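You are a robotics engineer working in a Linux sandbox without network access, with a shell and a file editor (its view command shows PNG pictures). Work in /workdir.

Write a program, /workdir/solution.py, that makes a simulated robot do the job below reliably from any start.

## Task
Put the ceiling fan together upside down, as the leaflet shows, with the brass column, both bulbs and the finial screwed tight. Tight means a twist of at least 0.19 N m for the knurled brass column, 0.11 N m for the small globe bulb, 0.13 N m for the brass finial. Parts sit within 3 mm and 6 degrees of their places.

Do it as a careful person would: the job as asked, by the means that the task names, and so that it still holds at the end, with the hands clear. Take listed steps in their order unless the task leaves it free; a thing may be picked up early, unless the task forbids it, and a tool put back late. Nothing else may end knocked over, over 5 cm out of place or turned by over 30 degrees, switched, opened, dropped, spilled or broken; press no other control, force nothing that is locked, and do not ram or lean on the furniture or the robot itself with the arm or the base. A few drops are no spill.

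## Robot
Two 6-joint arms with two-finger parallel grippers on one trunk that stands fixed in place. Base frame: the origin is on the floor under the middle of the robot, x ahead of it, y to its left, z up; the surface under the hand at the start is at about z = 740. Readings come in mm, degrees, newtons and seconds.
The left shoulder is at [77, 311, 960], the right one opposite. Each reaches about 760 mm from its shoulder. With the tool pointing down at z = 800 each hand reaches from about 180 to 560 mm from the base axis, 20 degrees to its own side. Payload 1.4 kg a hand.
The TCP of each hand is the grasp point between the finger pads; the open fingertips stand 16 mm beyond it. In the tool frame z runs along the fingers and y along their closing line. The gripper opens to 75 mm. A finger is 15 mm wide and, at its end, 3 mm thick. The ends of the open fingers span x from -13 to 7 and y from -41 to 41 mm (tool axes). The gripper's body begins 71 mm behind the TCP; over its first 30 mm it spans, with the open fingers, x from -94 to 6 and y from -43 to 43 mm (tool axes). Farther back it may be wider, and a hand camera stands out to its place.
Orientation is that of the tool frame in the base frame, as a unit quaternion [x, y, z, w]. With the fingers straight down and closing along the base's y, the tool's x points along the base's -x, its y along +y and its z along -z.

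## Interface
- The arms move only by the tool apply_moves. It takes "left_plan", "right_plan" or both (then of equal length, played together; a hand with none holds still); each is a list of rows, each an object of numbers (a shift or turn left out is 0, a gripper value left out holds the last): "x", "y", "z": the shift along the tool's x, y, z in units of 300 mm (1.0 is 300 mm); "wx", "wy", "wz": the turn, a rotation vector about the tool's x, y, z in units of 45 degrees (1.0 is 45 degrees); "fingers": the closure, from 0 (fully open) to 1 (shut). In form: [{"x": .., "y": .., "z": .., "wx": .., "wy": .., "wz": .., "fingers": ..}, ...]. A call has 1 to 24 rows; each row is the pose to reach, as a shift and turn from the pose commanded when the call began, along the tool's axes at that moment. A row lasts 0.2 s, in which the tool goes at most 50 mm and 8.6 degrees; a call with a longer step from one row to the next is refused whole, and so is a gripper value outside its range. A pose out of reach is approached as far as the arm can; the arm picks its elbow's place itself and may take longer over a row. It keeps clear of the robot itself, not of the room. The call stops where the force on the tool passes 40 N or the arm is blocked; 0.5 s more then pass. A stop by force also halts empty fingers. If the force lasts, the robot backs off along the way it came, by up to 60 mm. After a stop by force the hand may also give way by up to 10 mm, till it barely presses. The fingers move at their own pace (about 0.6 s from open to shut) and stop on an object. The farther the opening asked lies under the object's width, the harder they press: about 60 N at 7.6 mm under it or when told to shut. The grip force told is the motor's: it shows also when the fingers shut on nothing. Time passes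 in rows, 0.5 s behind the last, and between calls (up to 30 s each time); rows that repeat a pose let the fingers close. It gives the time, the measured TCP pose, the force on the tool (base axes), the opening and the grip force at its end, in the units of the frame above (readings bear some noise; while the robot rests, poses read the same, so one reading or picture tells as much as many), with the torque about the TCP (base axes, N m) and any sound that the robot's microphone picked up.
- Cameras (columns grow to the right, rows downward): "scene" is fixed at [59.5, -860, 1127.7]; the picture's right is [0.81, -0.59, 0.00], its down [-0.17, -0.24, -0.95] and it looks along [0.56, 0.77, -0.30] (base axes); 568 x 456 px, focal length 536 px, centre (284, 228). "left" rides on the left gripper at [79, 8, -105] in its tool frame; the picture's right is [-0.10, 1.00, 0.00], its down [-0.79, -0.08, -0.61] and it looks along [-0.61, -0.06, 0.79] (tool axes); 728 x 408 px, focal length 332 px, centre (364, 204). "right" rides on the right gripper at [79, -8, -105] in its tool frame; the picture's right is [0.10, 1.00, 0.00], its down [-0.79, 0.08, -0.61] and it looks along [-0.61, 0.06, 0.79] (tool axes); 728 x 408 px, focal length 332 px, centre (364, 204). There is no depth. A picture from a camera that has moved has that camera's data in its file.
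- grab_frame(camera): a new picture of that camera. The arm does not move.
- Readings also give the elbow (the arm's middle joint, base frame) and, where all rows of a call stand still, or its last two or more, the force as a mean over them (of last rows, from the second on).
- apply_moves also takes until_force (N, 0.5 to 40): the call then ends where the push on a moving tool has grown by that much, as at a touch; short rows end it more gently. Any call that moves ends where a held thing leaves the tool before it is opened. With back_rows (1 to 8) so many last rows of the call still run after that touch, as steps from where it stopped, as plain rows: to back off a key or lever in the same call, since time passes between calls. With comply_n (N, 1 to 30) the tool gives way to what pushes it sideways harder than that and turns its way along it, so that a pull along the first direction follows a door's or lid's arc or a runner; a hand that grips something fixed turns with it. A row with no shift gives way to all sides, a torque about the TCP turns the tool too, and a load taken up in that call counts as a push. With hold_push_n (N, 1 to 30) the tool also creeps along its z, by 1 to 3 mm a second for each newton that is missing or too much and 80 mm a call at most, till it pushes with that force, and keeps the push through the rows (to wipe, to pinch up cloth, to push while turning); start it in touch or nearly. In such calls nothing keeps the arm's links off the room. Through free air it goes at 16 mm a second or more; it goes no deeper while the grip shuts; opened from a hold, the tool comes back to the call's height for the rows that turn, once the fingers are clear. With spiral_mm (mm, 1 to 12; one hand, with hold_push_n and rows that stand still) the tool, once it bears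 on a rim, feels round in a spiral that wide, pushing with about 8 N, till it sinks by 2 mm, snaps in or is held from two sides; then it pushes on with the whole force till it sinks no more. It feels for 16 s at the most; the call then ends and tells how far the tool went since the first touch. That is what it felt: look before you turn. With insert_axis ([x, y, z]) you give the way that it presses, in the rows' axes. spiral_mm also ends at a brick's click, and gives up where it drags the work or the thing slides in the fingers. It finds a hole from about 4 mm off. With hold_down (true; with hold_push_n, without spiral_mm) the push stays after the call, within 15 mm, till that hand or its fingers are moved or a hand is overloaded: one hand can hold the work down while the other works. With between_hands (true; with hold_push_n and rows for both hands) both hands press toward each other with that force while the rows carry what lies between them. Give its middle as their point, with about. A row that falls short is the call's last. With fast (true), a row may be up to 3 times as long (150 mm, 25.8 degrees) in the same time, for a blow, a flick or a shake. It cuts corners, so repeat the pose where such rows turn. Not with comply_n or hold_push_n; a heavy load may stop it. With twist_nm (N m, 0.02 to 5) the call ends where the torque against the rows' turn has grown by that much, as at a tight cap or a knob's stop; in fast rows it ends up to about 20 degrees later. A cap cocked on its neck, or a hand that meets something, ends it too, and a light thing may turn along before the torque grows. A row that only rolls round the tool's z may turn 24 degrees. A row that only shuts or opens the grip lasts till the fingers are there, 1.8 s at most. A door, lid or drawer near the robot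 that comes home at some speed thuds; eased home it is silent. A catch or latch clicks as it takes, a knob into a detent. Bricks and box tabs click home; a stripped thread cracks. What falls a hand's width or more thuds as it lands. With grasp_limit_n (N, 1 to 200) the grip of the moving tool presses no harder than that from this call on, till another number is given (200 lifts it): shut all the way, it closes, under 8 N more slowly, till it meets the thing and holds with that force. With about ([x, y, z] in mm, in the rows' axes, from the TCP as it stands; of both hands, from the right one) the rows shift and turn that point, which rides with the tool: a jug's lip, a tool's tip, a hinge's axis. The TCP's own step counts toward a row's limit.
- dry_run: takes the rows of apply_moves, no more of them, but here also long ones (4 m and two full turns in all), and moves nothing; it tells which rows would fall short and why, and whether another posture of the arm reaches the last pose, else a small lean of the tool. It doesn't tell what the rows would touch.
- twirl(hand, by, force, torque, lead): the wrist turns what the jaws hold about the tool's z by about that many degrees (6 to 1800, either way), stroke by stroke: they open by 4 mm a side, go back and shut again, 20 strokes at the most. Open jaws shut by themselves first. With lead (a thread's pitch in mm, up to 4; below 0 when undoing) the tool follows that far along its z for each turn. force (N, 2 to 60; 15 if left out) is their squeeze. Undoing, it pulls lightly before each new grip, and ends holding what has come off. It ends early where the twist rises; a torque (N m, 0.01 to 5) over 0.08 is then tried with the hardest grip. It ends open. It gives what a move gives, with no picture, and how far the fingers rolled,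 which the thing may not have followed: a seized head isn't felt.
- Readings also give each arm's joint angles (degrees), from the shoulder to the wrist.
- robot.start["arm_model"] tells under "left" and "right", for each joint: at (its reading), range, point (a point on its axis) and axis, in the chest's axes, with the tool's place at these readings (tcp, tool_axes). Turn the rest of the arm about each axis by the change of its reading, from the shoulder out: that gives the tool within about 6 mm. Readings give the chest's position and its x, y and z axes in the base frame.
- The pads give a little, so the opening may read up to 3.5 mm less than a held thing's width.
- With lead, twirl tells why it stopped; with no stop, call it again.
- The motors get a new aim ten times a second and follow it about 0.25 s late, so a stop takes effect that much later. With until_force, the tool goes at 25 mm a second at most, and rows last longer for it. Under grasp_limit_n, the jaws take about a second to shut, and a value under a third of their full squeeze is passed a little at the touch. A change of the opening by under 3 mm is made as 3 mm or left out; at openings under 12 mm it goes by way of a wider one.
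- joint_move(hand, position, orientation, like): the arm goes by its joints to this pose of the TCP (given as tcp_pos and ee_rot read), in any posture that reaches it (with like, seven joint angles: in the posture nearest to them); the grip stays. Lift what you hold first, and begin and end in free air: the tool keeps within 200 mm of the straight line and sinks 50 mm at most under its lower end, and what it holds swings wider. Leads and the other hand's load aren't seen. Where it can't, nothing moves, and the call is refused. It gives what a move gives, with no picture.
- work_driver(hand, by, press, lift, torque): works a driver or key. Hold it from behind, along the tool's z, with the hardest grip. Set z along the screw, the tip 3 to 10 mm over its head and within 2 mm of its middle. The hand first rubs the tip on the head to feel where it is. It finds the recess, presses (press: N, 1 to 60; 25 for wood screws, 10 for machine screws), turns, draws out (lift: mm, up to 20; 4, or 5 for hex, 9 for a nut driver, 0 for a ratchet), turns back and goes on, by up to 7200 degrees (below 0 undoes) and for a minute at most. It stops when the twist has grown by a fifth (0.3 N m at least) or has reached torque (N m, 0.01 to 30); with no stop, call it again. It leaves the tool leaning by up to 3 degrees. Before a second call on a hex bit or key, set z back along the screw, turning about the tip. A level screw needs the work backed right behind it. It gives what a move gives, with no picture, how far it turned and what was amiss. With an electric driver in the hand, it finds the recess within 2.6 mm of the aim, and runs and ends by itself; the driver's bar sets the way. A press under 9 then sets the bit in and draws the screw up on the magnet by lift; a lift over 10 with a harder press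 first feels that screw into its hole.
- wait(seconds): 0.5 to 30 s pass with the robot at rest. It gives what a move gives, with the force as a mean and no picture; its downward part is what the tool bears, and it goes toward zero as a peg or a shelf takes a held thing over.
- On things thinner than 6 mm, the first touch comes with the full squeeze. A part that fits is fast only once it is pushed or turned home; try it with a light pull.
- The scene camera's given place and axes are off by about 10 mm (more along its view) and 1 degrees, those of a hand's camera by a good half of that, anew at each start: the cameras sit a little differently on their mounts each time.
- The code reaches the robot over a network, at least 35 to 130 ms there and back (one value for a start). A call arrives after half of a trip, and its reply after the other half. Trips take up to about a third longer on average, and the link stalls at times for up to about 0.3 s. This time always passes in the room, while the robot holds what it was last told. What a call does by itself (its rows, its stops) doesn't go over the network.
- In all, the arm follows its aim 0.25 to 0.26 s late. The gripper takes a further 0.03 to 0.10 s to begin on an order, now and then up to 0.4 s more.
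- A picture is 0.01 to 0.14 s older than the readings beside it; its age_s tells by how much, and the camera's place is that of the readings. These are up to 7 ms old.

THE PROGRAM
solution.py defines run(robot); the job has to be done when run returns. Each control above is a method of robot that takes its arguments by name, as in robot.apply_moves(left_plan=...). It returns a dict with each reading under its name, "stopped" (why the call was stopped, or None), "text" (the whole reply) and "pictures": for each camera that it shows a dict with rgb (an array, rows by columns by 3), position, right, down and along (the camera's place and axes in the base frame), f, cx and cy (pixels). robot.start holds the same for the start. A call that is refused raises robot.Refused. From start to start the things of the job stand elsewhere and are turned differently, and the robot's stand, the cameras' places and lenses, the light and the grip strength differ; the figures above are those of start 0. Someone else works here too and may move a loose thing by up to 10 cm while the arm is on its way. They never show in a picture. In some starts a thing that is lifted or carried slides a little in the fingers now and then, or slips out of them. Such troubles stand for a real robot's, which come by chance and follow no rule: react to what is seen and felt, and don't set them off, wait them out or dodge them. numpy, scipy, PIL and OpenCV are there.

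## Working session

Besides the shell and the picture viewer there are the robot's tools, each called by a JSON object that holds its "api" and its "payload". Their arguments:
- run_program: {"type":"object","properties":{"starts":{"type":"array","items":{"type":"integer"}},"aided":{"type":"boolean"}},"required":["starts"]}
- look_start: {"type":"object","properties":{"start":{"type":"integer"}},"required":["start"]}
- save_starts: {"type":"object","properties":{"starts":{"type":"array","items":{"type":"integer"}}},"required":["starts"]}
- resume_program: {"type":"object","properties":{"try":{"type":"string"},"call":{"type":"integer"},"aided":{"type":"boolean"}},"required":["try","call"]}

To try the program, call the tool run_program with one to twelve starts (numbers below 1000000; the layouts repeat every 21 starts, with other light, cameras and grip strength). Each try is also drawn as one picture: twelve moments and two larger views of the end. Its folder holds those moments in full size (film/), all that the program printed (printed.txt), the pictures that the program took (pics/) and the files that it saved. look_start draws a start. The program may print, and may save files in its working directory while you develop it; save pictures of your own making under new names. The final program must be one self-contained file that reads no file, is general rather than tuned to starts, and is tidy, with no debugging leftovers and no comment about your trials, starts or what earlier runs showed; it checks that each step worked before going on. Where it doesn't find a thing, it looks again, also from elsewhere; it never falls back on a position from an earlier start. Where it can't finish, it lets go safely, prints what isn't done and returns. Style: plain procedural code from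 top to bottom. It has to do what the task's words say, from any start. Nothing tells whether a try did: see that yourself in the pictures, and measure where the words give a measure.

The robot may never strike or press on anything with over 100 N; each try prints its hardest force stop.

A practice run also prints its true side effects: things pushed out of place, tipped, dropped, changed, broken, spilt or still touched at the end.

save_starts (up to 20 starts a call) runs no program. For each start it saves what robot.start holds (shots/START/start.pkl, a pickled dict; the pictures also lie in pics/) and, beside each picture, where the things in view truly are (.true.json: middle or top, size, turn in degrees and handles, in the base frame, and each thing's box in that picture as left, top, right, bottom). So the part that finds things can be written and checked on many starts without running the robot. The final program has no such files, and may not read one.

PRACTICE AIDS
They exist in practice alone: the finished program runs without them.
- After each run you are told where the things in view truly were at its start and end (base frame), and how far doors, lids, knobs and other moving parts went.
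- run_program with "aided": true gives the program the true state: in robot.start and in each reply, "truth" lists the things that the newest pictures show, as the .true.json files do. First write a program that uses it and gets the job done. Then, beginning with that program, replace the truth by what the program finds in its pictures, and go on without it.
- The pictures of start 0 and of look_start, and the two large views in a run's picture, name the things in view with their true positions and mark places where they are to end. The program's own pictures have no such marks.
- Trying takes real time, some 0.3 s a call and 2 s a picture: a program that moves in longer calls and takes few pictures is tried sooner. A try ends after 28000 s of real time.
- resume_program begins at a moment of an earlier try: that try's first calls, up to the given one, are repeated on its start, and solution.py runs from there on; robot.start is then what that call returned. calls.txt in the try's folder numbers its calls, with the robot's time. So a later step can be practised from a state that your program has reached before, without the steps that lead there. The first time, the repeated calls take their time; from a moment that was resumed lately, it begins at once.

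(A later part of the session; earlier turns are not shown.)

```bash
cd /workdir; cat src/g_room.py src/h_move.py src/i_find.py
```

```text
# ---------------------------------------------------------------- room to move
# Scenes are lists of (shape, pose) that an arm has to keep clear of.

PEDESTAL = bulk(block(-200, 160, 500, 600, 870))
FELT_BODY = bulk(block(-245, 245, 520, -30, 0))
TABLE_BODY = bulk(block(-400, 600, 900, -40, TABLE - FELT))
WALL = bulk(block(-600, 600, 100, -9, 150))


def other_hand(hand):
    return HANDS[hand == "left"]


def ground():
    return [(FELT_BODY, pose_of_frame("board")), (TABLE_BODY, pose_of_frame("board"))]


def body_of(name, pose=None):
    return SHAPES[kind_of(name)], pose_of_frame(name) if pose is None else pose


def scene_of(without=(), arm=None):
    """The standing parts, what may lie beyond the board's sides and back, and an arm with its load."""
    scene = [body_of(name) for name in parts()
             if name not in without and (job.frames[name][0] not in HANDS or job.frames[name][0] == arm)]
    walls = pose_of_frame("board") @ np.array([shift(780 * Y), shift(-780 * Y), shift(420 * X) @ spin(Z, 90)])
    return scene + [(PEDESTAL, np.eye(4))] + [(WALL, pose) for pose in walls] + (arm_shapes(arm) if arm else [])


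def skin_of(shape):
    if "skin" not in shape:
        shape["skin"] = skin(shape, 30 if any(shape is link for link in ARM_SHAPES.values()) else 9)
    return shape["skin"]


def gaps(points, scene, reach):
    """For each row of points, its least distance to the scene, up to reach."""
    least = np.full(len(points), float(reach))
    rows, points = np.repeat(np.arange(len(points)), points.shape[1]), points.reshape(-1, 3)
    order = np.argsort(points[:, 2])
    rows, points = rows[order], points[order]
    for shape, pose in scene:
        corners = apply(pose, np.vstack(shape["solids"]))
        low, high = corners.min(0) - reach, corners.max(0) + reach
        below = points[:np.searchsorted(points[:, 2], high[2])]
        near = np.flatnonzero(((below > low) & (below < high)).all(1))
        local = apply(inv(pose), points[near])
        for planes, middle, radius in hulls(shape) if len(near) else []:
            close = np.flatnonzero(length(local - middle) < radius + reach)
            np.minimum.at(least, rows[near[close]], (local[close] @ planes[:, :3].T + planes[:, 3]).max(1))
    return least


def points_of(bodies, links):
    return np.concatenate([apply(links[:, link] @ pose, skin_of(shape)) for shape, link, pose in bodies], 1)


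def clearance(hand, angles, scene, reach=30):
    """The room that the arm and its load have in each of these postures."""
    points = points_of(bodies_of(hand)[1:], true_links(hand, np.reshape(angles, (-1, 6))))
    return gaps(points.astype(np.float32), scene + ground(), reach).reshape(np.shape(angles)[:-1])


def comfort(hand, stages, scene, close, opening):
    """How well the empty hand can pass through stages of poses, from 0 (not at all) to 1.

    The fingertips have to keep well off the scene, but may come near the ground and the close bodies.
    """
    close = close + ground()
    angles = angles_for(hand, np.asarray(stages))
    ease = ((leeway(angles).min(0) - 1) / 12).clip(0, 1)
    least = np.ones(len(ease))
    for postures in angles:
        able = np.flatnonzero(ease * least)
        if len(able):
            links = true_links(hand, postures[able])
            points = points_of(bodies_of(hand, opening)[1:5], links).astype(np.float32)
            tips = length(points[0] - links[0, 6, :3, 3]) < opening / 2 + 18
            rooms = [(gaps(points[:, tips], close, 3) - 0.3) / 2, (gaps(points[:, tips], scene, 8) - 1) / 7,
                     (gaps(points[:, ~tips], scene + close, 12) - 2) / 10]
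            least[able] = np.minimum(least[able], np.clip(rooms, 0, 1).prod(0))
    return ease * least


def leeway(angles):
    """How far a posture is from the joints' limits."""
    return np.minimum(angles - LOWEST, HIGHEST - angles).min(-1)


def between(a, b, step):
    """Postures from a to b, without a, at most step degrees apart."""
    count = int(np.abs(b - a).max() / step) + 1
    return a + (b - a) * np.arange(1, count + 1)[:, None] / count


def straight(a, b, step=4.0):
    """Poses on the straight way from a to b, without a."""
    way, swing = b[:3, 3] - a[:3, 3], turn_of(b @ inv(a))
    count = int(max(length(way), 2 * length(swing)) / step) + 1
    part = np.arange(1, count + 1)[:, None] / count
    return shift(way * part) @ turn(swing * part, a[:3, 3]) @ a


def route(hand, goal):
    """A path of postures to the goal that keeps clear of everything, by a lazily checked road map."""
    scene, ends = scene_of(arm=other_hand(hand)), np.array([job.angles[hand], goal])
    room = clearance(hand, ends, scene)
    tools = true_links(hand, ends)[:, 6]
    lifted = angles_for(hand, shift(np.outer([25, 50, 90, 150], Z))[:, None] @ tools)
    lifted = np.vstack([*lifted, *(ends - np.outer([6, 15, 30], np.eye(6)[1])[:, None])])
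    dice = np.random.default_rng(0)
    around = ends[0] + dice.random((160, 1)) * (ends[1] - ends[0]) + dice.normal(size=(160, 6)) * 18 - [0, 18, 0, 0, 0, 0]
    nodes, checked = ends, {}
    for more, wanted in ((ends[:0], 20), (lifted, 20), (around[:40], 20), (around[40:], 20), (ends[:0], 6)):
        more = more[leeway(more) > -5].clip(LOWEST, HIGHEST)
        nodes = np.vstack([nodes, more[clearance(hand, more, scene) > 15] if len(more) else more])
        costs = 10 + length((nodes[:, None] - nodes) * [1.5, 1.5, 1.2, 0.7, 0.7, 0.5])
        for _ in range(40):
            for a, b in [pair for pair, least in checked.items() if least < wanted]:
                costs[a, b] = costs[b, a] = np.inf
            before = dijkstra(costs, indices=1, return_predecessors=True)[1]
            if before[0] < 0:
                break
            stops = [0]
            while stops[-1] != 1:
                stops.append(before[stops[-1]])
            for pair in zip(stops, stops[1:]):
                if pair not in checked:
                    path = between(*nodes[list(pair)], 2.5)
                    away = length(true_links(hand, path)[:, None, 6, :3, 3] - tools[:, :3, 3])
                    rooms = clearance(hand, path, scene, reach=20)
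                    checked[pair] = np.where(rooms < (room - 2 + 0.15 * away).min(1), rooms, 20).min()
                if checked[pair] < wanted:
                    break
            else:
                return nodes[stops[1:]]
    raise Failed("no free way for the %s arm" % hand)


# ---------------------------------------------------------------- moving the soft arms
# A joint is a spring with friction, so its aim has to lead the wanted angle: by the friction
# in the direction of motion, by its speed, and by the torque that it is to give.

STIFFNESS = np.array([1.4, 1.4, 1.4, 0.175, 0.175, 0.175])      # N m per degree
FRICTION = np.array([0.5, 0.05, 0.3, 0.65, 0.62, 0.6])          # degrees
LOAD_FRICTION = np.array([0, 0.155, 0.13, 0.15, 0.15, 0])       # degrees per N m
SAG = np.array([0, -0.15, -0.2, 0.1, 0, 0])                     # degrees
LEAD = np.array([0.06, 0.06, 0.06, 0.18, 0.2, 0.2])             # seconds
ROW = 0.2                                                       # seconds


def tool_of(hand):
    return pose_of_frame(hand)


def aim_at_rest(hand):
    """Makes the commanded pose known again, by commanding the one that the hand has."""
    pose = link_poses(hand, job.angles[hand])[6]
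    job.aims[hand] = pose
    try:
        take_readings(job.robot.joint_move(hand=hand, position=pose[:3, 3].tolist(),
                                           orientation=Rotation.from_matrix(pose[:3, :3]).as_quat().tolist()))
    except job.robot.Refused:
        pass


def play(hand, aims, **options):
    """Sends joint aims as rows, adding rows where a step would be too long."""
    poses = [job.aims[hand]]
    for pose in link_poses(hand, np.clip(aims, LOWEST - [0, 0, 7, 0, 0, 0], HIGHEST))[:, 6]:
        step = six_of(inv(poses[-1]) @ pose)
        count = int(max(length(step[:3]) / 48, length(step[3:]) / 8.3)) + 1
        poses += [poses[-1] @ nudge(step * k / count) for k in range(1, count)] + [pose]
    for first in range(1, len(poses), 24):
        rows = six_of(inv(poses[first - 1]) @ np.array(poses[first:first + 24])) / [300, 300, 300, 45, 45, 45]
        plan = [dict(zip(("x", "y", "z", "wx", "wy", "wz"), row)) for row in rows.tolist()]
        take_readings(job.robot.apply_moves(**{hand + "_plan": plan}, **options))
        job.aims[hand] = poses[first + len(plan) - 1]
        if job.reply["stopped"]:
            reason = job.reply["stopped"]
            aim_at_rest(hand)
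            raise Failed("the %s arm was stopped: %s" % (hand, reason))


def drive(hand, angles, push=0 * Z, twist=0.0, free=True):
    """Takes the joints through one posture a row, pressing with a force and a twist about the vertical.

    It leaves them at rest. After a free move it learns how much more lead each joint needs hereabouts.
    """
    moves = np.diff(np.vstack([job.angles[hand], angles]), axis=0)
    sides, run = np.sign(moves.round(3)) * (np.abs(moves).sum(0) > 0.15), np.abs(moves[0])
    for k in range(1, len(sides)):
        sides[k] = np.where(sides[k], sides[k], sides[k - 1])
        run = np.abs(moves[k]) + run * (sides[k] == sides[k - 1])
    more = job.more_lead[hand] * np.exp(-np.abs(angles - job.angles[hand]) / 30)[:, None]
    poses = link_poses(hand, angles)
    torques = joint_torques(poses, poses[:, 6, :3, 3], push, twist * Z) - load_torques(hand, poses)
    resting = angles + torques / STIFFNESS + SAG + more.mean(1)
    friction = FRICTION + LOAD_FRICTION * np.abs(weight_torques(hand, angles)) + (more[:, 1] - more[:, 0]) / 2
    moving = resting + friction * sides
    speeds = (moves + np.vstack([moves[1:], np.zeros(6)])) / 2 / ROW
    job.more_lead[hand] = more[-1]
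    play(hand, np.vstack([moving + LEAD * speeds, moving[-1], moving[-1], resting[-1]]))
    if free:
        short = (angles[-1] - job.angles[hand]).clip(-0.7, 0.7) * (run > 0.55)
        more[-1, (sides[-1] > 0) * 1, range(6)] += short * [0.6, 0.7, 0.7, 0.4, 0.4, 0.5]
        job.more_lead[hand] = more[-1].clip(-1, 1)


def follow(hand, path, pace=1.0, **options):
    """Moves through a path of postures, easing in and out."""
    corners = np.vstack([job.angles[hand], path])
    path = np.vstack([corners[0]] + [between(a, b, 2.0) for a, b in zip(corners, corners[1:])])
    tools = link_poses(hand, path)[:, 6]
    steps = six_of(inv(tools[:-1]) @ tools[1:])
    rows = np.maximum.reduce([length(steps[:, :3]) / 34, length(steps[:, 3:]) / 6.5, np.abs(np.diff(path, axis=0)).max(1) / 8])
    gone = np.r_[0, np.cumsum(rows + 1e-6)] / pace
    count = int(gone[-1]) + 2
    speed = np.minimum(np.minimum(np.arange(count) + 0.7, np.arange(count)[::-1] + 0.5) / 2, 1)
    marks = np.cumsum(speed) / speed.sum() * gone[-1]
    drive(hand, np.array([np.interp(marks, gone, joint) for joint in path.T]).T, **options)


def settle(hand, goal, joints=(0, 1, 2, 3, 4, 5)):
    """Backs these joints off and brings them to a nearby goal from above, the same way each time."""
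    chosen = np.isin(range(6), joints)
    backs = np.outer([0.8, 1, 1, 0.55, 0.2, 0], [0.6, 0.8, 0.8, 1.2, 1.1, 1.1])
    drive(hand, np.where(chosen, goal - backs, job.angles[hand]))


def slide(hand, tool, pace=0.5, **options):
    """Moves the tool straight to a pose."""
    follow(hand, angles_for(hand, straight(tool_of(hand), tool)), pace, **options)


def travel(hand, angles):
    if np.abs(angles - job.angles[hand]).max() > 0.5:
        follow(hand, route(hand, angles), free=False)


def pause(seconds=0.5):
    take_readings(job.robot.wait(seconds=seconds))


def set_fingers(hand, opening, squeeze=200):
    take_readings(job.robot.apply_moves(**{hand + "_plan": [dict(fingers=1 - opening / 75)]}, grasp_limit_n=squeeze))


def picture_from(hand):
    return prepare(job.robot.grab_frame(camera=hand)["pictures"][hand])


def viewpoint(hand, target, score, scene, distances=(190, 250, 320, 400), pitches=(35, 50, 65, 80, 95), swept=()):
    """A posture from which the hand's camera has a free view of the target points, and that scores well."""
    middle = target.mean(0)
    yaw, pitch, distance = (a.ravel() for a in np.meshgrid(
        heading(middle - SHOULDERS[hand]) + np.arange(-75, 76, 15), pitches, distances))
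    tools = tool_pose(0 * Z, yaw, pitch)
    eyes = middle - rotate(tools, [-0.37, 0, 0.93]) * distance[:, None]
    tools[:, :3, 3] = eyes - rotate(tools, job.frames[hand + " camera"][1][:3, 3])
    angles = angles_for(hand, tools)
    scores = score(eyes) - np.abs(angles - job.angles[hand]).max(1) / 400
    order = np.flatnonzero(leeway(angles) > 4)
    best = (-np.inf, None)
    for k in order[np.argsort(-scores[order])][:60]:
        if scores[k] > best[0] and clearance(hand, angles[k], [*scene, *swept]) >= 25:
            behind = np.zeros(len(target), bool)
            for shape, pose in scene:
                behind |= hidden(apply(inv(pose), target), apply(inv(pose), eyes[k]), shape, -0.5)
            best = max(best, (scores[k] - 2 * behind.mean(), angles[k]), key=lambda pair: pair[0])
    return best[1]


# ---------------------------------------------------------------- finding the parts
# Tints are brightness, red over green and green over blue, as logarithms against the felt's. Each kind of part
# has a spot with the tints that it may show there, and ways to rest, each with the headings to try.

TINTS = dict(felt=(0, 0, 0), shadow=(-0.5, 0.04, 0.03), white=(0.12, -0.07, -0.13), black=(-1.1, -0.06, -0.14),
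             red=(-0.5, 0.16, -0.14), amber=(0.1, 0.17, 0.36), brass=(-0.55, 0.26, 1.0))
SPOTS = dict(motor=(130 * Z, "black"), pan=(3 * Z + 28 * X, "white"), cover=(10 * Z - 42 * X, "white"),
             shade=(50 * Z, "amber"), column=(28 * Z, "brass"), paddle=(170 * X, "red white"),
             washer=(6 * Z - 10 * X, "black"), bulb=(38.6 * Z, "white"), finial=(9 * Z, "brass"))
RESTS = dict(motor=[(np.eye(4), range(0, 90, 15))], pan=[(np.eye(4), range(0, 180, 20))],
             cover=[(np.eye(4), [0])], shade=[(np.eye(4), [0])], washer=[(np.eye(4), [0])],
             column=[(np.eye(4), [0]), (shift(12.05 * Z) @ spin(Y, 90) @ shift(-28 * Z), range(0, 360, 15))],
             bulb=[(shift(16 * Z) @ spin(Y, 74) @ shift(-38.6 * Z), range(0, 360, 20))],
             finial=[(np.eye(4), [0]), (shift(11.8 * Z) @ spin(Y, 90) @ shift(-9 * Z), range(0, 360, 20))],
             paddle=[(shift(5 * Z) @ spin(Y, 4) @ spin(X, -11) @ shift(-170 * X), range(0, 360, 5))])
STANDS = [shift(-200.3, y, 24.4) @ spin(Y, 3) for y in (-450, -325, 325, 450)]
NAMES = ["motor", "shade", "pan", "cover", "column", "paddle 1", "paddle 2", "paddle 3", "paddle 4",
         "washer", "finial", "bulb 1", "bulb 2"]


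def grid(half_x, half_y, step):
    x, y = np.meshgrid(np.arange(-half_x, half_x + 1, step), np.arange(-half_y, half_y + 1, step))
    return np.c_[x.ravel(), y.ravel(), np.zeros(x.size)]


def tints_at(picture, points, blinds):
    """The tints at these points in the camera's frame, and which of the points are in plain view."""
    pixels = project(picture, points)
    shown = inside(picture, pixels) & (points[:, 2] > 25)
    for shape, pose, margin in blinds:
        shown[shown] = ~hidden(apply(inv(pose), points[shown]), inv(pose)[:3, 3], shape, margin)
    columns, rows = np.round(pixels * shown[:, None]).astype(int).T
    return np.log(picture["rgb"][rows, columns] + 4) @ [[0.5, 1, 0], [0.5, -1, 1], [0, 0, -1]], shown


def resting_place(name, pose):
    """A part's place on the board. On the felt its height and tilt are known; over the edge or beside it, less so."""
    extent = np.abs(apply(pose, skin_of(SHAPES[kind_of(name)]))).max(0)
    if name == "motor":
        return "board", pose, [30, 30, 0.2, 0.1, 0.1, 8]
    if kind_of(name) == "paddle":
        return "board", pose, [6, 6, 5, 6, 6, 4]
    if extent[0] > 241 or extent[1] > 516:
        return "board", shift(-4 * Z) @ pose, [6, 6, 4, 14, 14, 10]
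    tilt = 0.2 if pose[2, 2] > 0.999 else 1.5
    return "board", pose, [6, 6, 0.3, tilt, tilt, 10]


def likely_poses(picture, camera, name):
    """Resting poses on the board at which the picture shows the tint and the lines of a part, the best first."""
    back = inv(pose_of_frame(camera + " camera"))
    board = back @ pose_of_frame("board")
    blinds = [(shape, back @ pose, margin + 3) for shape, pose, margin in blinds_for(camera, name)]
    tints, shown = tints_at(picture, apply(board, grid(230, 500, 20)), blinds)
    if shown.sum() < 10:
        return []
    palette = np.median(tints[shown], 0) + np.array(list(TINTS.values()))
    (spot, own), found = SPOTS[kind_of(name)], []
    for rest, headings in RESTS[kind_of(name)]:
        points = grid(280, 620, 4) + Z * apply(rest, spot)[2]
        seen, height = apply(board, points), inv(board)[2, 3]
        tints, shown = tints_at(picture, seen * height / max(height - points[0, 2], 1), blinds)
        nearest = np.array(list(TINTS))[length((tints[:, None] - palette) * [0.25, 1, 1]).argmin(1)]
        points = points[shown & np.isin(nearest, own.split()) & (length(seen) < 650)]
        tiles = np.unique(points // 90, axis=0, return_inverse=True)[1].ravel()
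        for tile in np.flatnonzero(np.bincount(tiles) > 2):
            for turned in spin(Z, list(headings)) @ rest:
                poses = shift(points[tiles == tile] - apply(turned, spot)) @ turned
                lines = visible_lines(picture, SHAPES[kind_of(name)], board @ poses[len(poses) // 2], [])
                if lines["weights"].sum() > 8:
                    some = {key: values[::1 + len(values) // 50] for key, values in lines.items()}
                    scores = (overlap(picture, some, board @ poses, 2.5) - 0.3) * np.sqrt(lines["weights"].sum())
                    found.append((scores.max(), poses[scores.argmax()]))
    return [pose for _, pose in sorted(found, key=lambda pair: -pair[0])[:10]]


def plain_amount(name):
    """How much of a part's lines has to be in view to tell whether it is there."""
    return 16 if WEIGHTS.get(kind_of(name), 20) < 0.5 else 40


def hunt(picture, camera, name):
    """Searches a picture for a part whose place is not known. A paddle is sought in its stand first."""
    if kind_of(name) == "paddle":
        attach(name, "board", STANDS[int(name[-1]) - 1], [1.5, 1.5, 1, 2, 1.5, 2])
        seen = fit(picture, camera, name)
        if seen.share > 0.4 and seen.amount > 50:
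            return sight(picture, camera, name)
        del job.frames[name]
        if seen.amount < 50:
            return seen
    places = [resting_place(name, pose) for pose in likely_poses(picture, camera, name)]
    if places:
        seen = try_places(picture, camera, name, places)
        if seen.share > 0.42 and seen.amount > plain_amount(name):
            return sight(picture, camera, name)
        del job.frames[name]
        return seen
```

```bash
cd /workdir; cat src/j_plan.py src/k_look.py
```

```text
# ---------------------------------------------------------------- choosing grasps and places
# A grasp is a pose of the tool in the part's frame. For each kind: the point gripped, where that lies between the
# pads, the part's width there, the squeeze, the step between like grasps round it, and the hand's pitches, best first.
# A seat is a place in the fan: its height on the part that carries it, how far above that the hole is entered,
# how far above it the way down begins, the point of the part that enters, and how far off that may be.

def grip(point, pad, width, opening, squeeze, step, pitches):
    return SimpleNamespace(point=point, pad=np.array(pad), width=width, opening=opening, squeeze=squeeze,
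                           step=step, pitches=pitches)


def seat(carrier, height, entry, above, tip, slack, play):
    return SimpleNamespace(carrier=carrier, height=height, entry=entry, above=above, tip=tip * Z, slack=slack,
                           play=np.repeat(play, [2, 1, 2, 1]))


GRIPS = dict(motor=grip(125 * Z, (-4, 0, 3), 12, 40, 200, 90, (44, 52, 36, 60)),
             paddle=grip(26 * X + 8 * Z, (-3, 0, 6), 17, 38, 200, 180, (-12, -16, -8, -20, -4, 0, 6)),
             cover=grip(26 * Z, (-3, 0, 6), 54, 72, 60, 15, (48, 54, 42, 36, 60)),
             pan=grip(18.5 * Z, (-3, 0, 5), 32, 48, 60, 90, (48, 52, 44, 56, 38)),
             column=grip(36 * Z, (-5, 0, 0), 24, 46, 60, 15, (48, 54, 42, 60, 66)),
             bulb=grip(38.6 * Z, (-2, 0, 4), 32, 46, 25, 15, (58, 64, 52, 70, 46)),
             shade=grip(99.5 * Z, (-1, 0, 8), 38, 60, 60, 15, (60, 64, 56, 68, 50)),
             washer=grip(8.8 * Z, (0, 0, 11), 34, 52, 30, 15, (46, 50, 42, 38)),
             finial=grip(11 * Z, (-1, 0, 9), 24, 42, 40, 15, (62, 68, 56, 50, 74)))
SEATS = dict(paddle=seat("motor", SOCKET_TOP + 2, 19, 45, -21, 0.7, (3, 3, 2.5, 3)),
             cover=seat("motor", COLLAR_TOP, 71.4, 100, 0, 1.5, (1, 0.4, 0.3, 1)),
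             pan=seat("motor", 134.4, 37.6, 65, 0, 0.8, (0.3, 0.4, 0.4, 2)),
             column=seat("motor", 160.3, 11.7, 40, 0, 0.8, (0.4, 1, 0.5, 1)),
             bulb=seat("pan", 13.8, 10.1, 35, 1, 1, (0.6, 1.5, 1, 1)),
             shade=seat("column", -22.8, 36, 140, 88, 0.5, (0.4, 0.7, 1.5, 1)),
             washer=seat("column", 81.3, 19.6, 45, 0, 0.7, (0.8, 0.7, 1, 1)),
             finial=seat("column", 90.2, 10.7, 35, 0, 0.8, (0.4, 1, 1, 1)))
THREADS = dict(column=(1.5, 0.19), bulb=(1.5, 0.11), finial=(1.5, 0.13))     # pitch (mm), tight twist (N m)
ORDER = ["paddle 1", "paddle 2", "paddle 3", "paddle 4", "cover", "pan", "column", "bulb 1", "bulb 2", "shade",
         "washer", "finial"]
LIFTS = np.array([0, 25, 55])
SITE = np.array([478, 0, FELT])         # where both arms can work round the fan's axis


def hands_for(name):
    """The hands that may seat a part. Each lamp is in easy reach of one hand only."""
    return {"bulb 1": ("right",), "bulb 2": ("left",)}.get(name, HANDS)


def is_round(name):
    return GRIPS[kind_of(name)].step < 90


def level(name):
    """Turns a round part's frame about its axis, so that its x points down or else ahead."""
    parent, pose = job.frames[name]
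    if is_round(name):
        job.frames[name] = (parent, pose @ spin(Z, heading((0.1 * X - Z) @ pose_of_frame(name)[:3, :3])))


def fitting_grasps(name):
    """The grasps with which a part can be put into the fan, and the merit of each."""
    own = GRIPS[kind_of(name)]
    yaw, rank = (a.ravel() for a in np.meshgrid(np.arange(0, 360, own.step), range(len(own.pitches))))
    return tool_pose(own.point, yaw, np.array(own.pitches)[rank]) @ shift(-own.pad), 0.88 ** rank


def moving_grasps(name):
    """The grasps with which a part can be moved to another spot, and the merit of each."""
    own, pose, (grasps, merit) = GRIPS[kind_of(name)], pose_of_frame(name), fitting_grasps(name)
    if not is_round(name):
        return grasps, merit
    hands = [(pitch, 0, own.pad, 1) for pitch in (0, 15, 30, 42, 50)]
    if kind_of(name) == "bulb":
        hands += [(pitch, roll, np.array([3, 0, depth]), 0.8 - depth / 30) for depth in (6, 9, 12)
                  for pitch, roll in ((52, 0), (55, 0), (57, 15), (57, -15), (59, 25), (59, -25))]
    grasps, merits = [grasps], [0.8 * merit]
    for pitch, roll, pad, worth in hands:
        tools = tool_pose(apply(pose, own.point), heading(pose[:3, 1]) + np.arange(0, 360, 10), pitch)
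        more = inv(pose) @ tools @ spin(Z, roll) @ shift(-pad)
        askew = np.abs(more[:, 2, 1])
        keep = askew < (0.94 if kind_of(name) == "bulb" else 0.2)
        grasps.append(more[keep])
        merits.append(worth * (1 - askew[keep] ** 2))
    return np.vstack(grasps), np.concatenate(merits)


def retreat(tools):
    """The way along which a tool comes to a grasp and leaves it."""
    return unit(Z - 0.7 * tools[..., :3, 2])


def grasp_comfort(hand, name, pose, grasps, scene=None):
    """How well the open hand gets to each grasp of a part at this pose; a straight wrist and level jaws are best."""
    tools, scene = pose @ grasps, scene_of([name]) if scene is None else scene
    stages = shift(np.multiply.outer(LIFTS, retreat(tools))) @ tools
    merit = (1 - np.abs(joint_angles(hand, tools)[:, 4:]).sum(1) / 500) * (1 - np.abs(tools[:, 2, 1]))
    return merit * comfort(hand, stages, scene, [body_of(name, pose)], GRIPS[kind_of(name)].opening)


def comfort_at_fan(hand, name, stages):
    fan = ["motor", *job.done]
    return comfort(hand, stages, scene_of([name, *fan]), [body_of(part) for part in fan], GRIPS[kind_of(name)].width + 12)


def seat_poses(name):
    """The poses in which a part may sit in its seat, in the base frame."""
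    carrier, pose = job.seats[name]
    return pose_of_frame(carrier) @ pose @ spin(Z, np.arange(0, 360, dict(paddle=360, pan=180).get(kind_of(name), 10)))


def best_seat_pose(hand, name, grasp):
    """The comfort and the pose of the best way to seat a part that is held with this grasp."""
    own, poses = SEATS[kind_of(name)], seat_poses(name)
    heights = [own.entry - 5 if kind_of(name) in THREADS else 0, own.entry, own.above + 10]
    stages = shift(np.outer(heights, Z))[:, None] @ poses @ grasp
    wrist = np.abs(joint_angles(hand, poses @ grasp)[:, 4:]).sum(1)
    comforts = comfort_at_fan(hand, name, stages)
    scores = comforts * (1 - wrist / 400)
    if kind_of(name) in THREADS:
        scores *= 0.3 + 0.1 * np.cumprod([np.roll(comforts, k) > 0.05 for k in range(1, 8)], 0).sum(0)
    return scores.max(), poses[scores.argmax()]


def best_fitting_grasp(name):
    """The score, hand and grasp with which a part is best taken from where it is and seated."""
    level(name)
    grasps, merit = fitting_grasps(name)
    best = (0, None, None)
    for hand in hands_for(name):
        scores = merit * grasp_comfort(hand, name, pose_of_frame(name), grasps)
        for k in np.argsort(-scores)[:12]:
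            if scores[k] > best[0]:
                found = (scores[k] * best_seat_pose(hand, name, grasps[k])[0], hand, grasps[k])
                best = max(best, found, key=lambda plan: plan[0])
    return best


def fan_at(pose, paddles=(-150, -60, 30, 120)):
    """The motor with paddles in these sockets, as a scene."""
    sockets = spin(Z, list(paddles)) @ shift(SOCKET_AT, 0, SOCKET_TOP) if len(paddles) else []
    return [(SHAPES["motor"], pose)] + [(SHAPES["paddle"], pose @ socket) for socket in sockets]


def swept_by_fan():
    """What the motor and its paddles will yet pass through, as a scene."""
    if all(name in job.done for name in ORDER[:4]):
        return []
    way = [body for pose in straight(pose_of_frame("motor"), job.site, 25) for body in fan_at(pose, ())]
    return way + fan_at(job.site, (-150, *range(-90, 121, 15)))


def later_comfort(name, pose):
    """How well a part at this pose can be taken when its turn comes."""
    gone = ["motor", *ORDER[:ORDER.index(name) + 1]]
    scene = scene_of([name]) if kind_of(name) == "paddle" else scene_of(gone) + fan_at(job.site)
    grasps, merit = fitting_grasps(name)
    return max((merit * grasp_comfort(hand, name, pose, grasps, scene)).max() for hand in hands_for(name))


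def gap_of(name, poses, scene, reach):
    return gaps(apply(np.reshape(poses, (-1, 4, 4)), skin_of(SHAPES[kind_of(name)])), scene, reach)


def free_poses(hand, name):
    """Poses in which a part could be laid on the felt near an arm, the roomiest first."""
    board = pose_of_frame("board")
    size = 45 if kind_of(name) == "paddle" else length(skin_of(SHAPES[kind_of(name)])[:, :2]).max()
    spots = apply(board, grid(200 - size, 480 - size, 20))
    taker = hand if hand in hands_for(name) else other_hand(hand)
    out = length((spots - SHOULDERS[taker])[:, :2])
    able = (out > 270) & (out < 480 + 2 * size) & (length((spots - SHOULDERS[hand])[:, :2]) < 600 + size)
    spots, out = spots[able], out[able]
    scene = scene_of([name]) + swept_by_fan()
    room = gaps(spots[:, None] + np.outer([8, 22, 50, 85], Z), scene, size + 60) - size
    poses = []
    for _ in range(7 if len(spots) else 0):
        k = np.argmax(room - np.abs(out - 380) / 8)
        if room[k] > 15:
            yaws = heading(spots[k] - SHOULDERS[taker]) + np.array([0, 30, -30, 60, -60, 90, -90, 135, -135, 180])
            poses += [pose for rest, _ in RESTS[kind_of(name)] for pose in shift(spots[k]) @ spin(Z, yaws) @ rest]
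        room[length(spots - spots[k]) < 45] = -np.inf
    poses = np.reshape(poses, (-1, 4, 4))
    if not len(poses):
        return poses
    on_board = (np.abs(apply(inv(board) @ poses, skin_of(SHAPES[kind_of(name)]))[..., :2]) < [240, 515]).all((1, 2))
    return poses[on_board & (gap_of(name, poses, scene, 10) >= 10)]


def best_move(name, hands, grasps, merits):
    """The score, hand, grasp and new pose with which a part is best laid down for later.

    The merits tell for each hand how good each grasp is to begin with.
    """
    best = (0, None, None, None)
    for hand, merit in zip(hands, merits):
        good = np.argsort(-merit)[:16]
        for pose in free_poses(hand, name) if merit.max() > best[0] else []:
            scores = merit[good] * grasp_comfort(hand, name, pose, grasps[good])
            if scores.max() > best[0]:
                found = (scores.max() * (0.02 + later_comfort(name, pose)), hand, grasps[good[scores.argmax()]], pose)
                best = max(best, found, key=lambda plan: plan[0])
            if best[0] > 0.5 * merit.max():
                break
    return best


def choose_site():
    """Where to stand the motor: near the best spot and, if it can be, clear of the other parts."""
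    spots = SITE + grid(45, 30, 3)
    costs = length(spots - SITE)
    costs[length(spots - apply(pose_of_frame("board"), DOWEL)) < 88] = np.inf
    for name in NAMES[1:]:
        costs += 12 * (gap_of(name, shift(-spots) @ pose_of_frame(name), fan_at(np.eye(4), ()), 20) < 9)
    job.site = shift(spots[costs.argmin()])


def best_stand(name, nominal):
    """The motor's pose, near the nominal one, in which a paddle is best put into its socket."""
    shifts, turns = grid(36, 36, 12), np.arange(-12, 13, 4)
    poses = (shift(shifts)[:, None] @ nominal @ spin(Z, turns)).reshape(-1, 4, 4)
    scores, (grasps, merit) = np.zeros(len(poses)), fitting_grasps(name)
    stages = shift(np.outer([0, SEATS["paddle"].above + 10], Z))[:, None] @ poses @ job.seats[name][1]
    for hand in HANDS:
        ease = leeway(angles_for(hand, stages[:, :, None] @ grasps)).min(0).clip(0, 14)
        scores = np.maximum(scores, (ease * merit * grasp_comfort(hand, name, pose_of_frame(name), grasps)).max(1))
    scores = (scores + 0.01) * (1 - length(shifts)[:, None] / 150 - np.abs(turns) / 100).ravel()
    scores[length(poses[:, :3, 3] - apply(pose_of_frame("board"), DOWEL)) < 88] = 0
    others = [part for part in NAMES[1:] if is_loose(part) and part != name]
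    sockets = [heading(job.seats[part][1][:3, 3]) for part in job.done]
    for k in np.argsort(-scores)[:40]:
        way = [body for pose in straight(pose_of_frame("motor"), poses[k], 20) for body in fan_at(pose, sockets)]
        way += fan_at(poses[k], [heading(job.seats[name][1][:3, 3])])
        if all(gap_of(part, pose_of_frame(part), way, 10) > 6 for part in others):
            return poses[k]
    return nominal


def best_shove(goal):
    """The hand and the grasp that take the motor farthest toward a pose, and how far along the way that is."""
    now, (grasps, merit) = pose_of_frame("motor"), fitting_grasps("motor")
    way, best = straight(now, goal, 12), (0, None, None, None)
    for hand in HANDS:
        scores = merit * grasp_comfort(hand, "motor", now, grasps)
        eased = np.minimum.accumulate(leeway(angles_for(hand, way[:, None] @ grasps)), 0) > 6
        gains = eased.mean(0) ** 2 * np.sqrt(scores)
        k = gains.argmax()
        if gains[k] > best[0]:
            best = (gains[k], hand, grasps[k], way[eased[:, k].sum() - 1])
    return best[1:]


def best_stroke(name):
    """The hand, and the run of grasps 5 degrees apart and clockwise, that turn a seated part farthest in one go."""
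    own, best = GRIPS[kind_of(name)], (0, None, None)
    for hand in HANDS:
        for rank, pitch in enumerate(own.pitches):
            grasps = tool_pose(own.point, -np.arange(0, 360, 5), pitch) @ shift(-own.pad)
            lowest = seat_pose(name) @ grasps
            easy = comfort_at_fan(hand, name, [pose_of_frame(name) @ grasps, lowest]) > 0.12
            runs = np.cumprod([np.roll(easy, -k) for k in range(len(easy))], 1).sum(1)
            best = max(best, (runs.max() * 0.97 ** rank, hand, np.roll(grasps, -runs.argmax(), 0)[:runs.max()]),
                       key=lambda plan: plan[0])
    if best[0] < 4:
        raise Failed("no hand has room to turn the %s" % name)
    return best[1:]


# ---------------------------------------------------------------- looking

def look(hand, *names):
    """Learns from a new picture where the fan and these parts are. Returns the fit of the last one."""
    picture = picture_from(hand)
    return [sight(picture, hand, name) for name in ["motor", "board", *job.done, *names]][-1]


def is_loose(name):
    return name in job.frames and job.frames[name][0] == "board"


def forget(name):
    job.last_seen[name] = apply(pose_of_frame(name), middle_of(name))
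    del job.frames[name]


def scan(hand, sought=None):
    """Looks in a new picture for every part, and anew for those that have left their places and for the sought one."""
    picture = picture_from(hand)
    for name in ["motor", "board", *NAMES[1:]]:
        if name not in job.frames:
            hunt(picture, hand, name)
        elif name == sought and is_loose(name):
            seek(picture, hand, name)
        elif name == "board" or job.frames[name][0] not in HANDS:
            seen = sight(picture, hand, name)
            if is_loose(name) and seen.share < 0.25 and seen.amount > plain_amount(name):
                seek(picture, hand, name)


def seek(picture, camera, name):
    """Finds a loose part again, whether or not it has been moved. One that is gone is forgotten."""
    pose = job.frames[name][1]
    if name == "motor":
        kept = job.cov.copy()
        loosen(name, [45, 45, 0, 0, 0, 10])
        if sight(picture, camera, name, 0.5).share < 0.5:
            job.cov = kept
        return
    places = [("board", pose, resting_place(name, pose)[2])]
    seen = try_places(picture, camera, name, places)
    if seen.share < 0.65:
        places += [resting_place(name, other) for other in likely_poses(picture, camera, name)]
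        seen = try_places(picture, camera, name, places, favour=0.1)
    if sight(picture, camera, name, 0.35).share < 0.35 and seen.amount > plain_amount(name):
        job.frames[name] = ("board", pose)
        forget(name)


def park(hand):
    """Takes an arm up beside the body, from where its camera overlooks its side of the board."""
    travel(hand, angles_for(hand, tool_pose(np.array([300, 350, 1020]) * mirror(hand), 0, 10)))


def survey():
    """Looks the board over with both hands."""
    for hand in HANDS:
        for point, yaw, pitch in [((340, 130, 1020), -20, 5), ((500, 230, 1020), -10, 25), ((470, 400, 1000), 10, 20)]:
            travel(hand, angles_for(hand, tool_pose(point * mirror(hand), yaw * mirror(hand)[1], pitch)))
            scan(hand)
        park(hand)
        scan(hand)


def find(name):
    """Looks closely at one patch of the table after another till a part is found."""
    spots = apply(pose_of_frame("board"), grid(190, 540, 95)) + 12 * Z
    while name not in job.frames and len(spots):
        spot = spots[length(spots - job.last_seen.get(name, SITE)).argmin()]
        spots = spots[length(spots - spot) > 100]
        hand = HANDS[int(spot[1] < 0)]
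        park(other_hand(hand))
        angles = viewpoint(hand, spot + grid(40, 40, 40), lambda eyes: unit(eyes - spot)[:, 2] - length(eyes - spot) / 500,
                           scene_of(arm=other_hand(hand)), distances=(250, 320, 400), pitches=(0, 15, 35, 50, 65))
        if angles is not None:
            travel(hand, angles)
            scan(hand)
    if name not in job.frames:
        raise Failed("the %s is nowhere to be seen" % name)


def grips(hand, name):
    return -5 < job.reply[hand + "_opening"] - GRIPS[kind_of(name)].width < 3.5


def check_hold(hand, name):
    """Makes sure that the hand still holds the part, and sees whether it has slid in the fingers."""
    if not grips(hand, name):
        raise Failed("the %s has left the hand" % name)
    picture = picture_from(hand)
    loosen(name, [0.15, 0.05, 0.15, 0.1, 0.2, 0.1])
    hold, kept, seen = job.frames[name][1], job.cov.copy(), fit(picture, hand, name)
    lower_down = shift(-5 * tool_of(hand)[2, :3] * [1, 0, 1]) @ hold
    slid = try_places(picture, hand, name, [(hand, lower_down, [7, 0.7, 7, 2, 7, 2])])
    if slid.evidence < seen.evidence + 0.05 * seen.amount:
        job.frames[name], job.cov = (hand, hold), kept
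    for part in [name, "motor", "board", *job.done]:
        sight(picture, hand, part)


def watch(hand, name, pose):
    """Takes a hand to where its camera sees the other one seat a part at this pose, from the side."""
    holder, own = other_hand(hand), SEATS[kind_of(name)]
    mouth = apply(pose, own.tip) + own.entry * Z
    across = unit(pose_of_frame(holder + " camera")[:3, 3] - mouth)
    ways = true_links(holder, posture_for(holder, name, shift(np.outer([0, own.entry], Z)) @ pose))
    swept = [(shape, links[link] @ at) for links in ways for shape, link, at in bodies_of(holder)]

    def score(eyes):
        rays = unit(eyes - mouth)
        return -length(eyes - mouth) / 300 - np.abs(rays @ across) - np.abs(rays[:, 2] - 0.25)

    angles = viewpoint(hand, mouth + np.vstack([grid(8, 8, 16), 8 * Z, 16 * Z]), score, scene_of(arm=holder), swept=swept)
    if angles is not None:
        travel(hand, angles)
```

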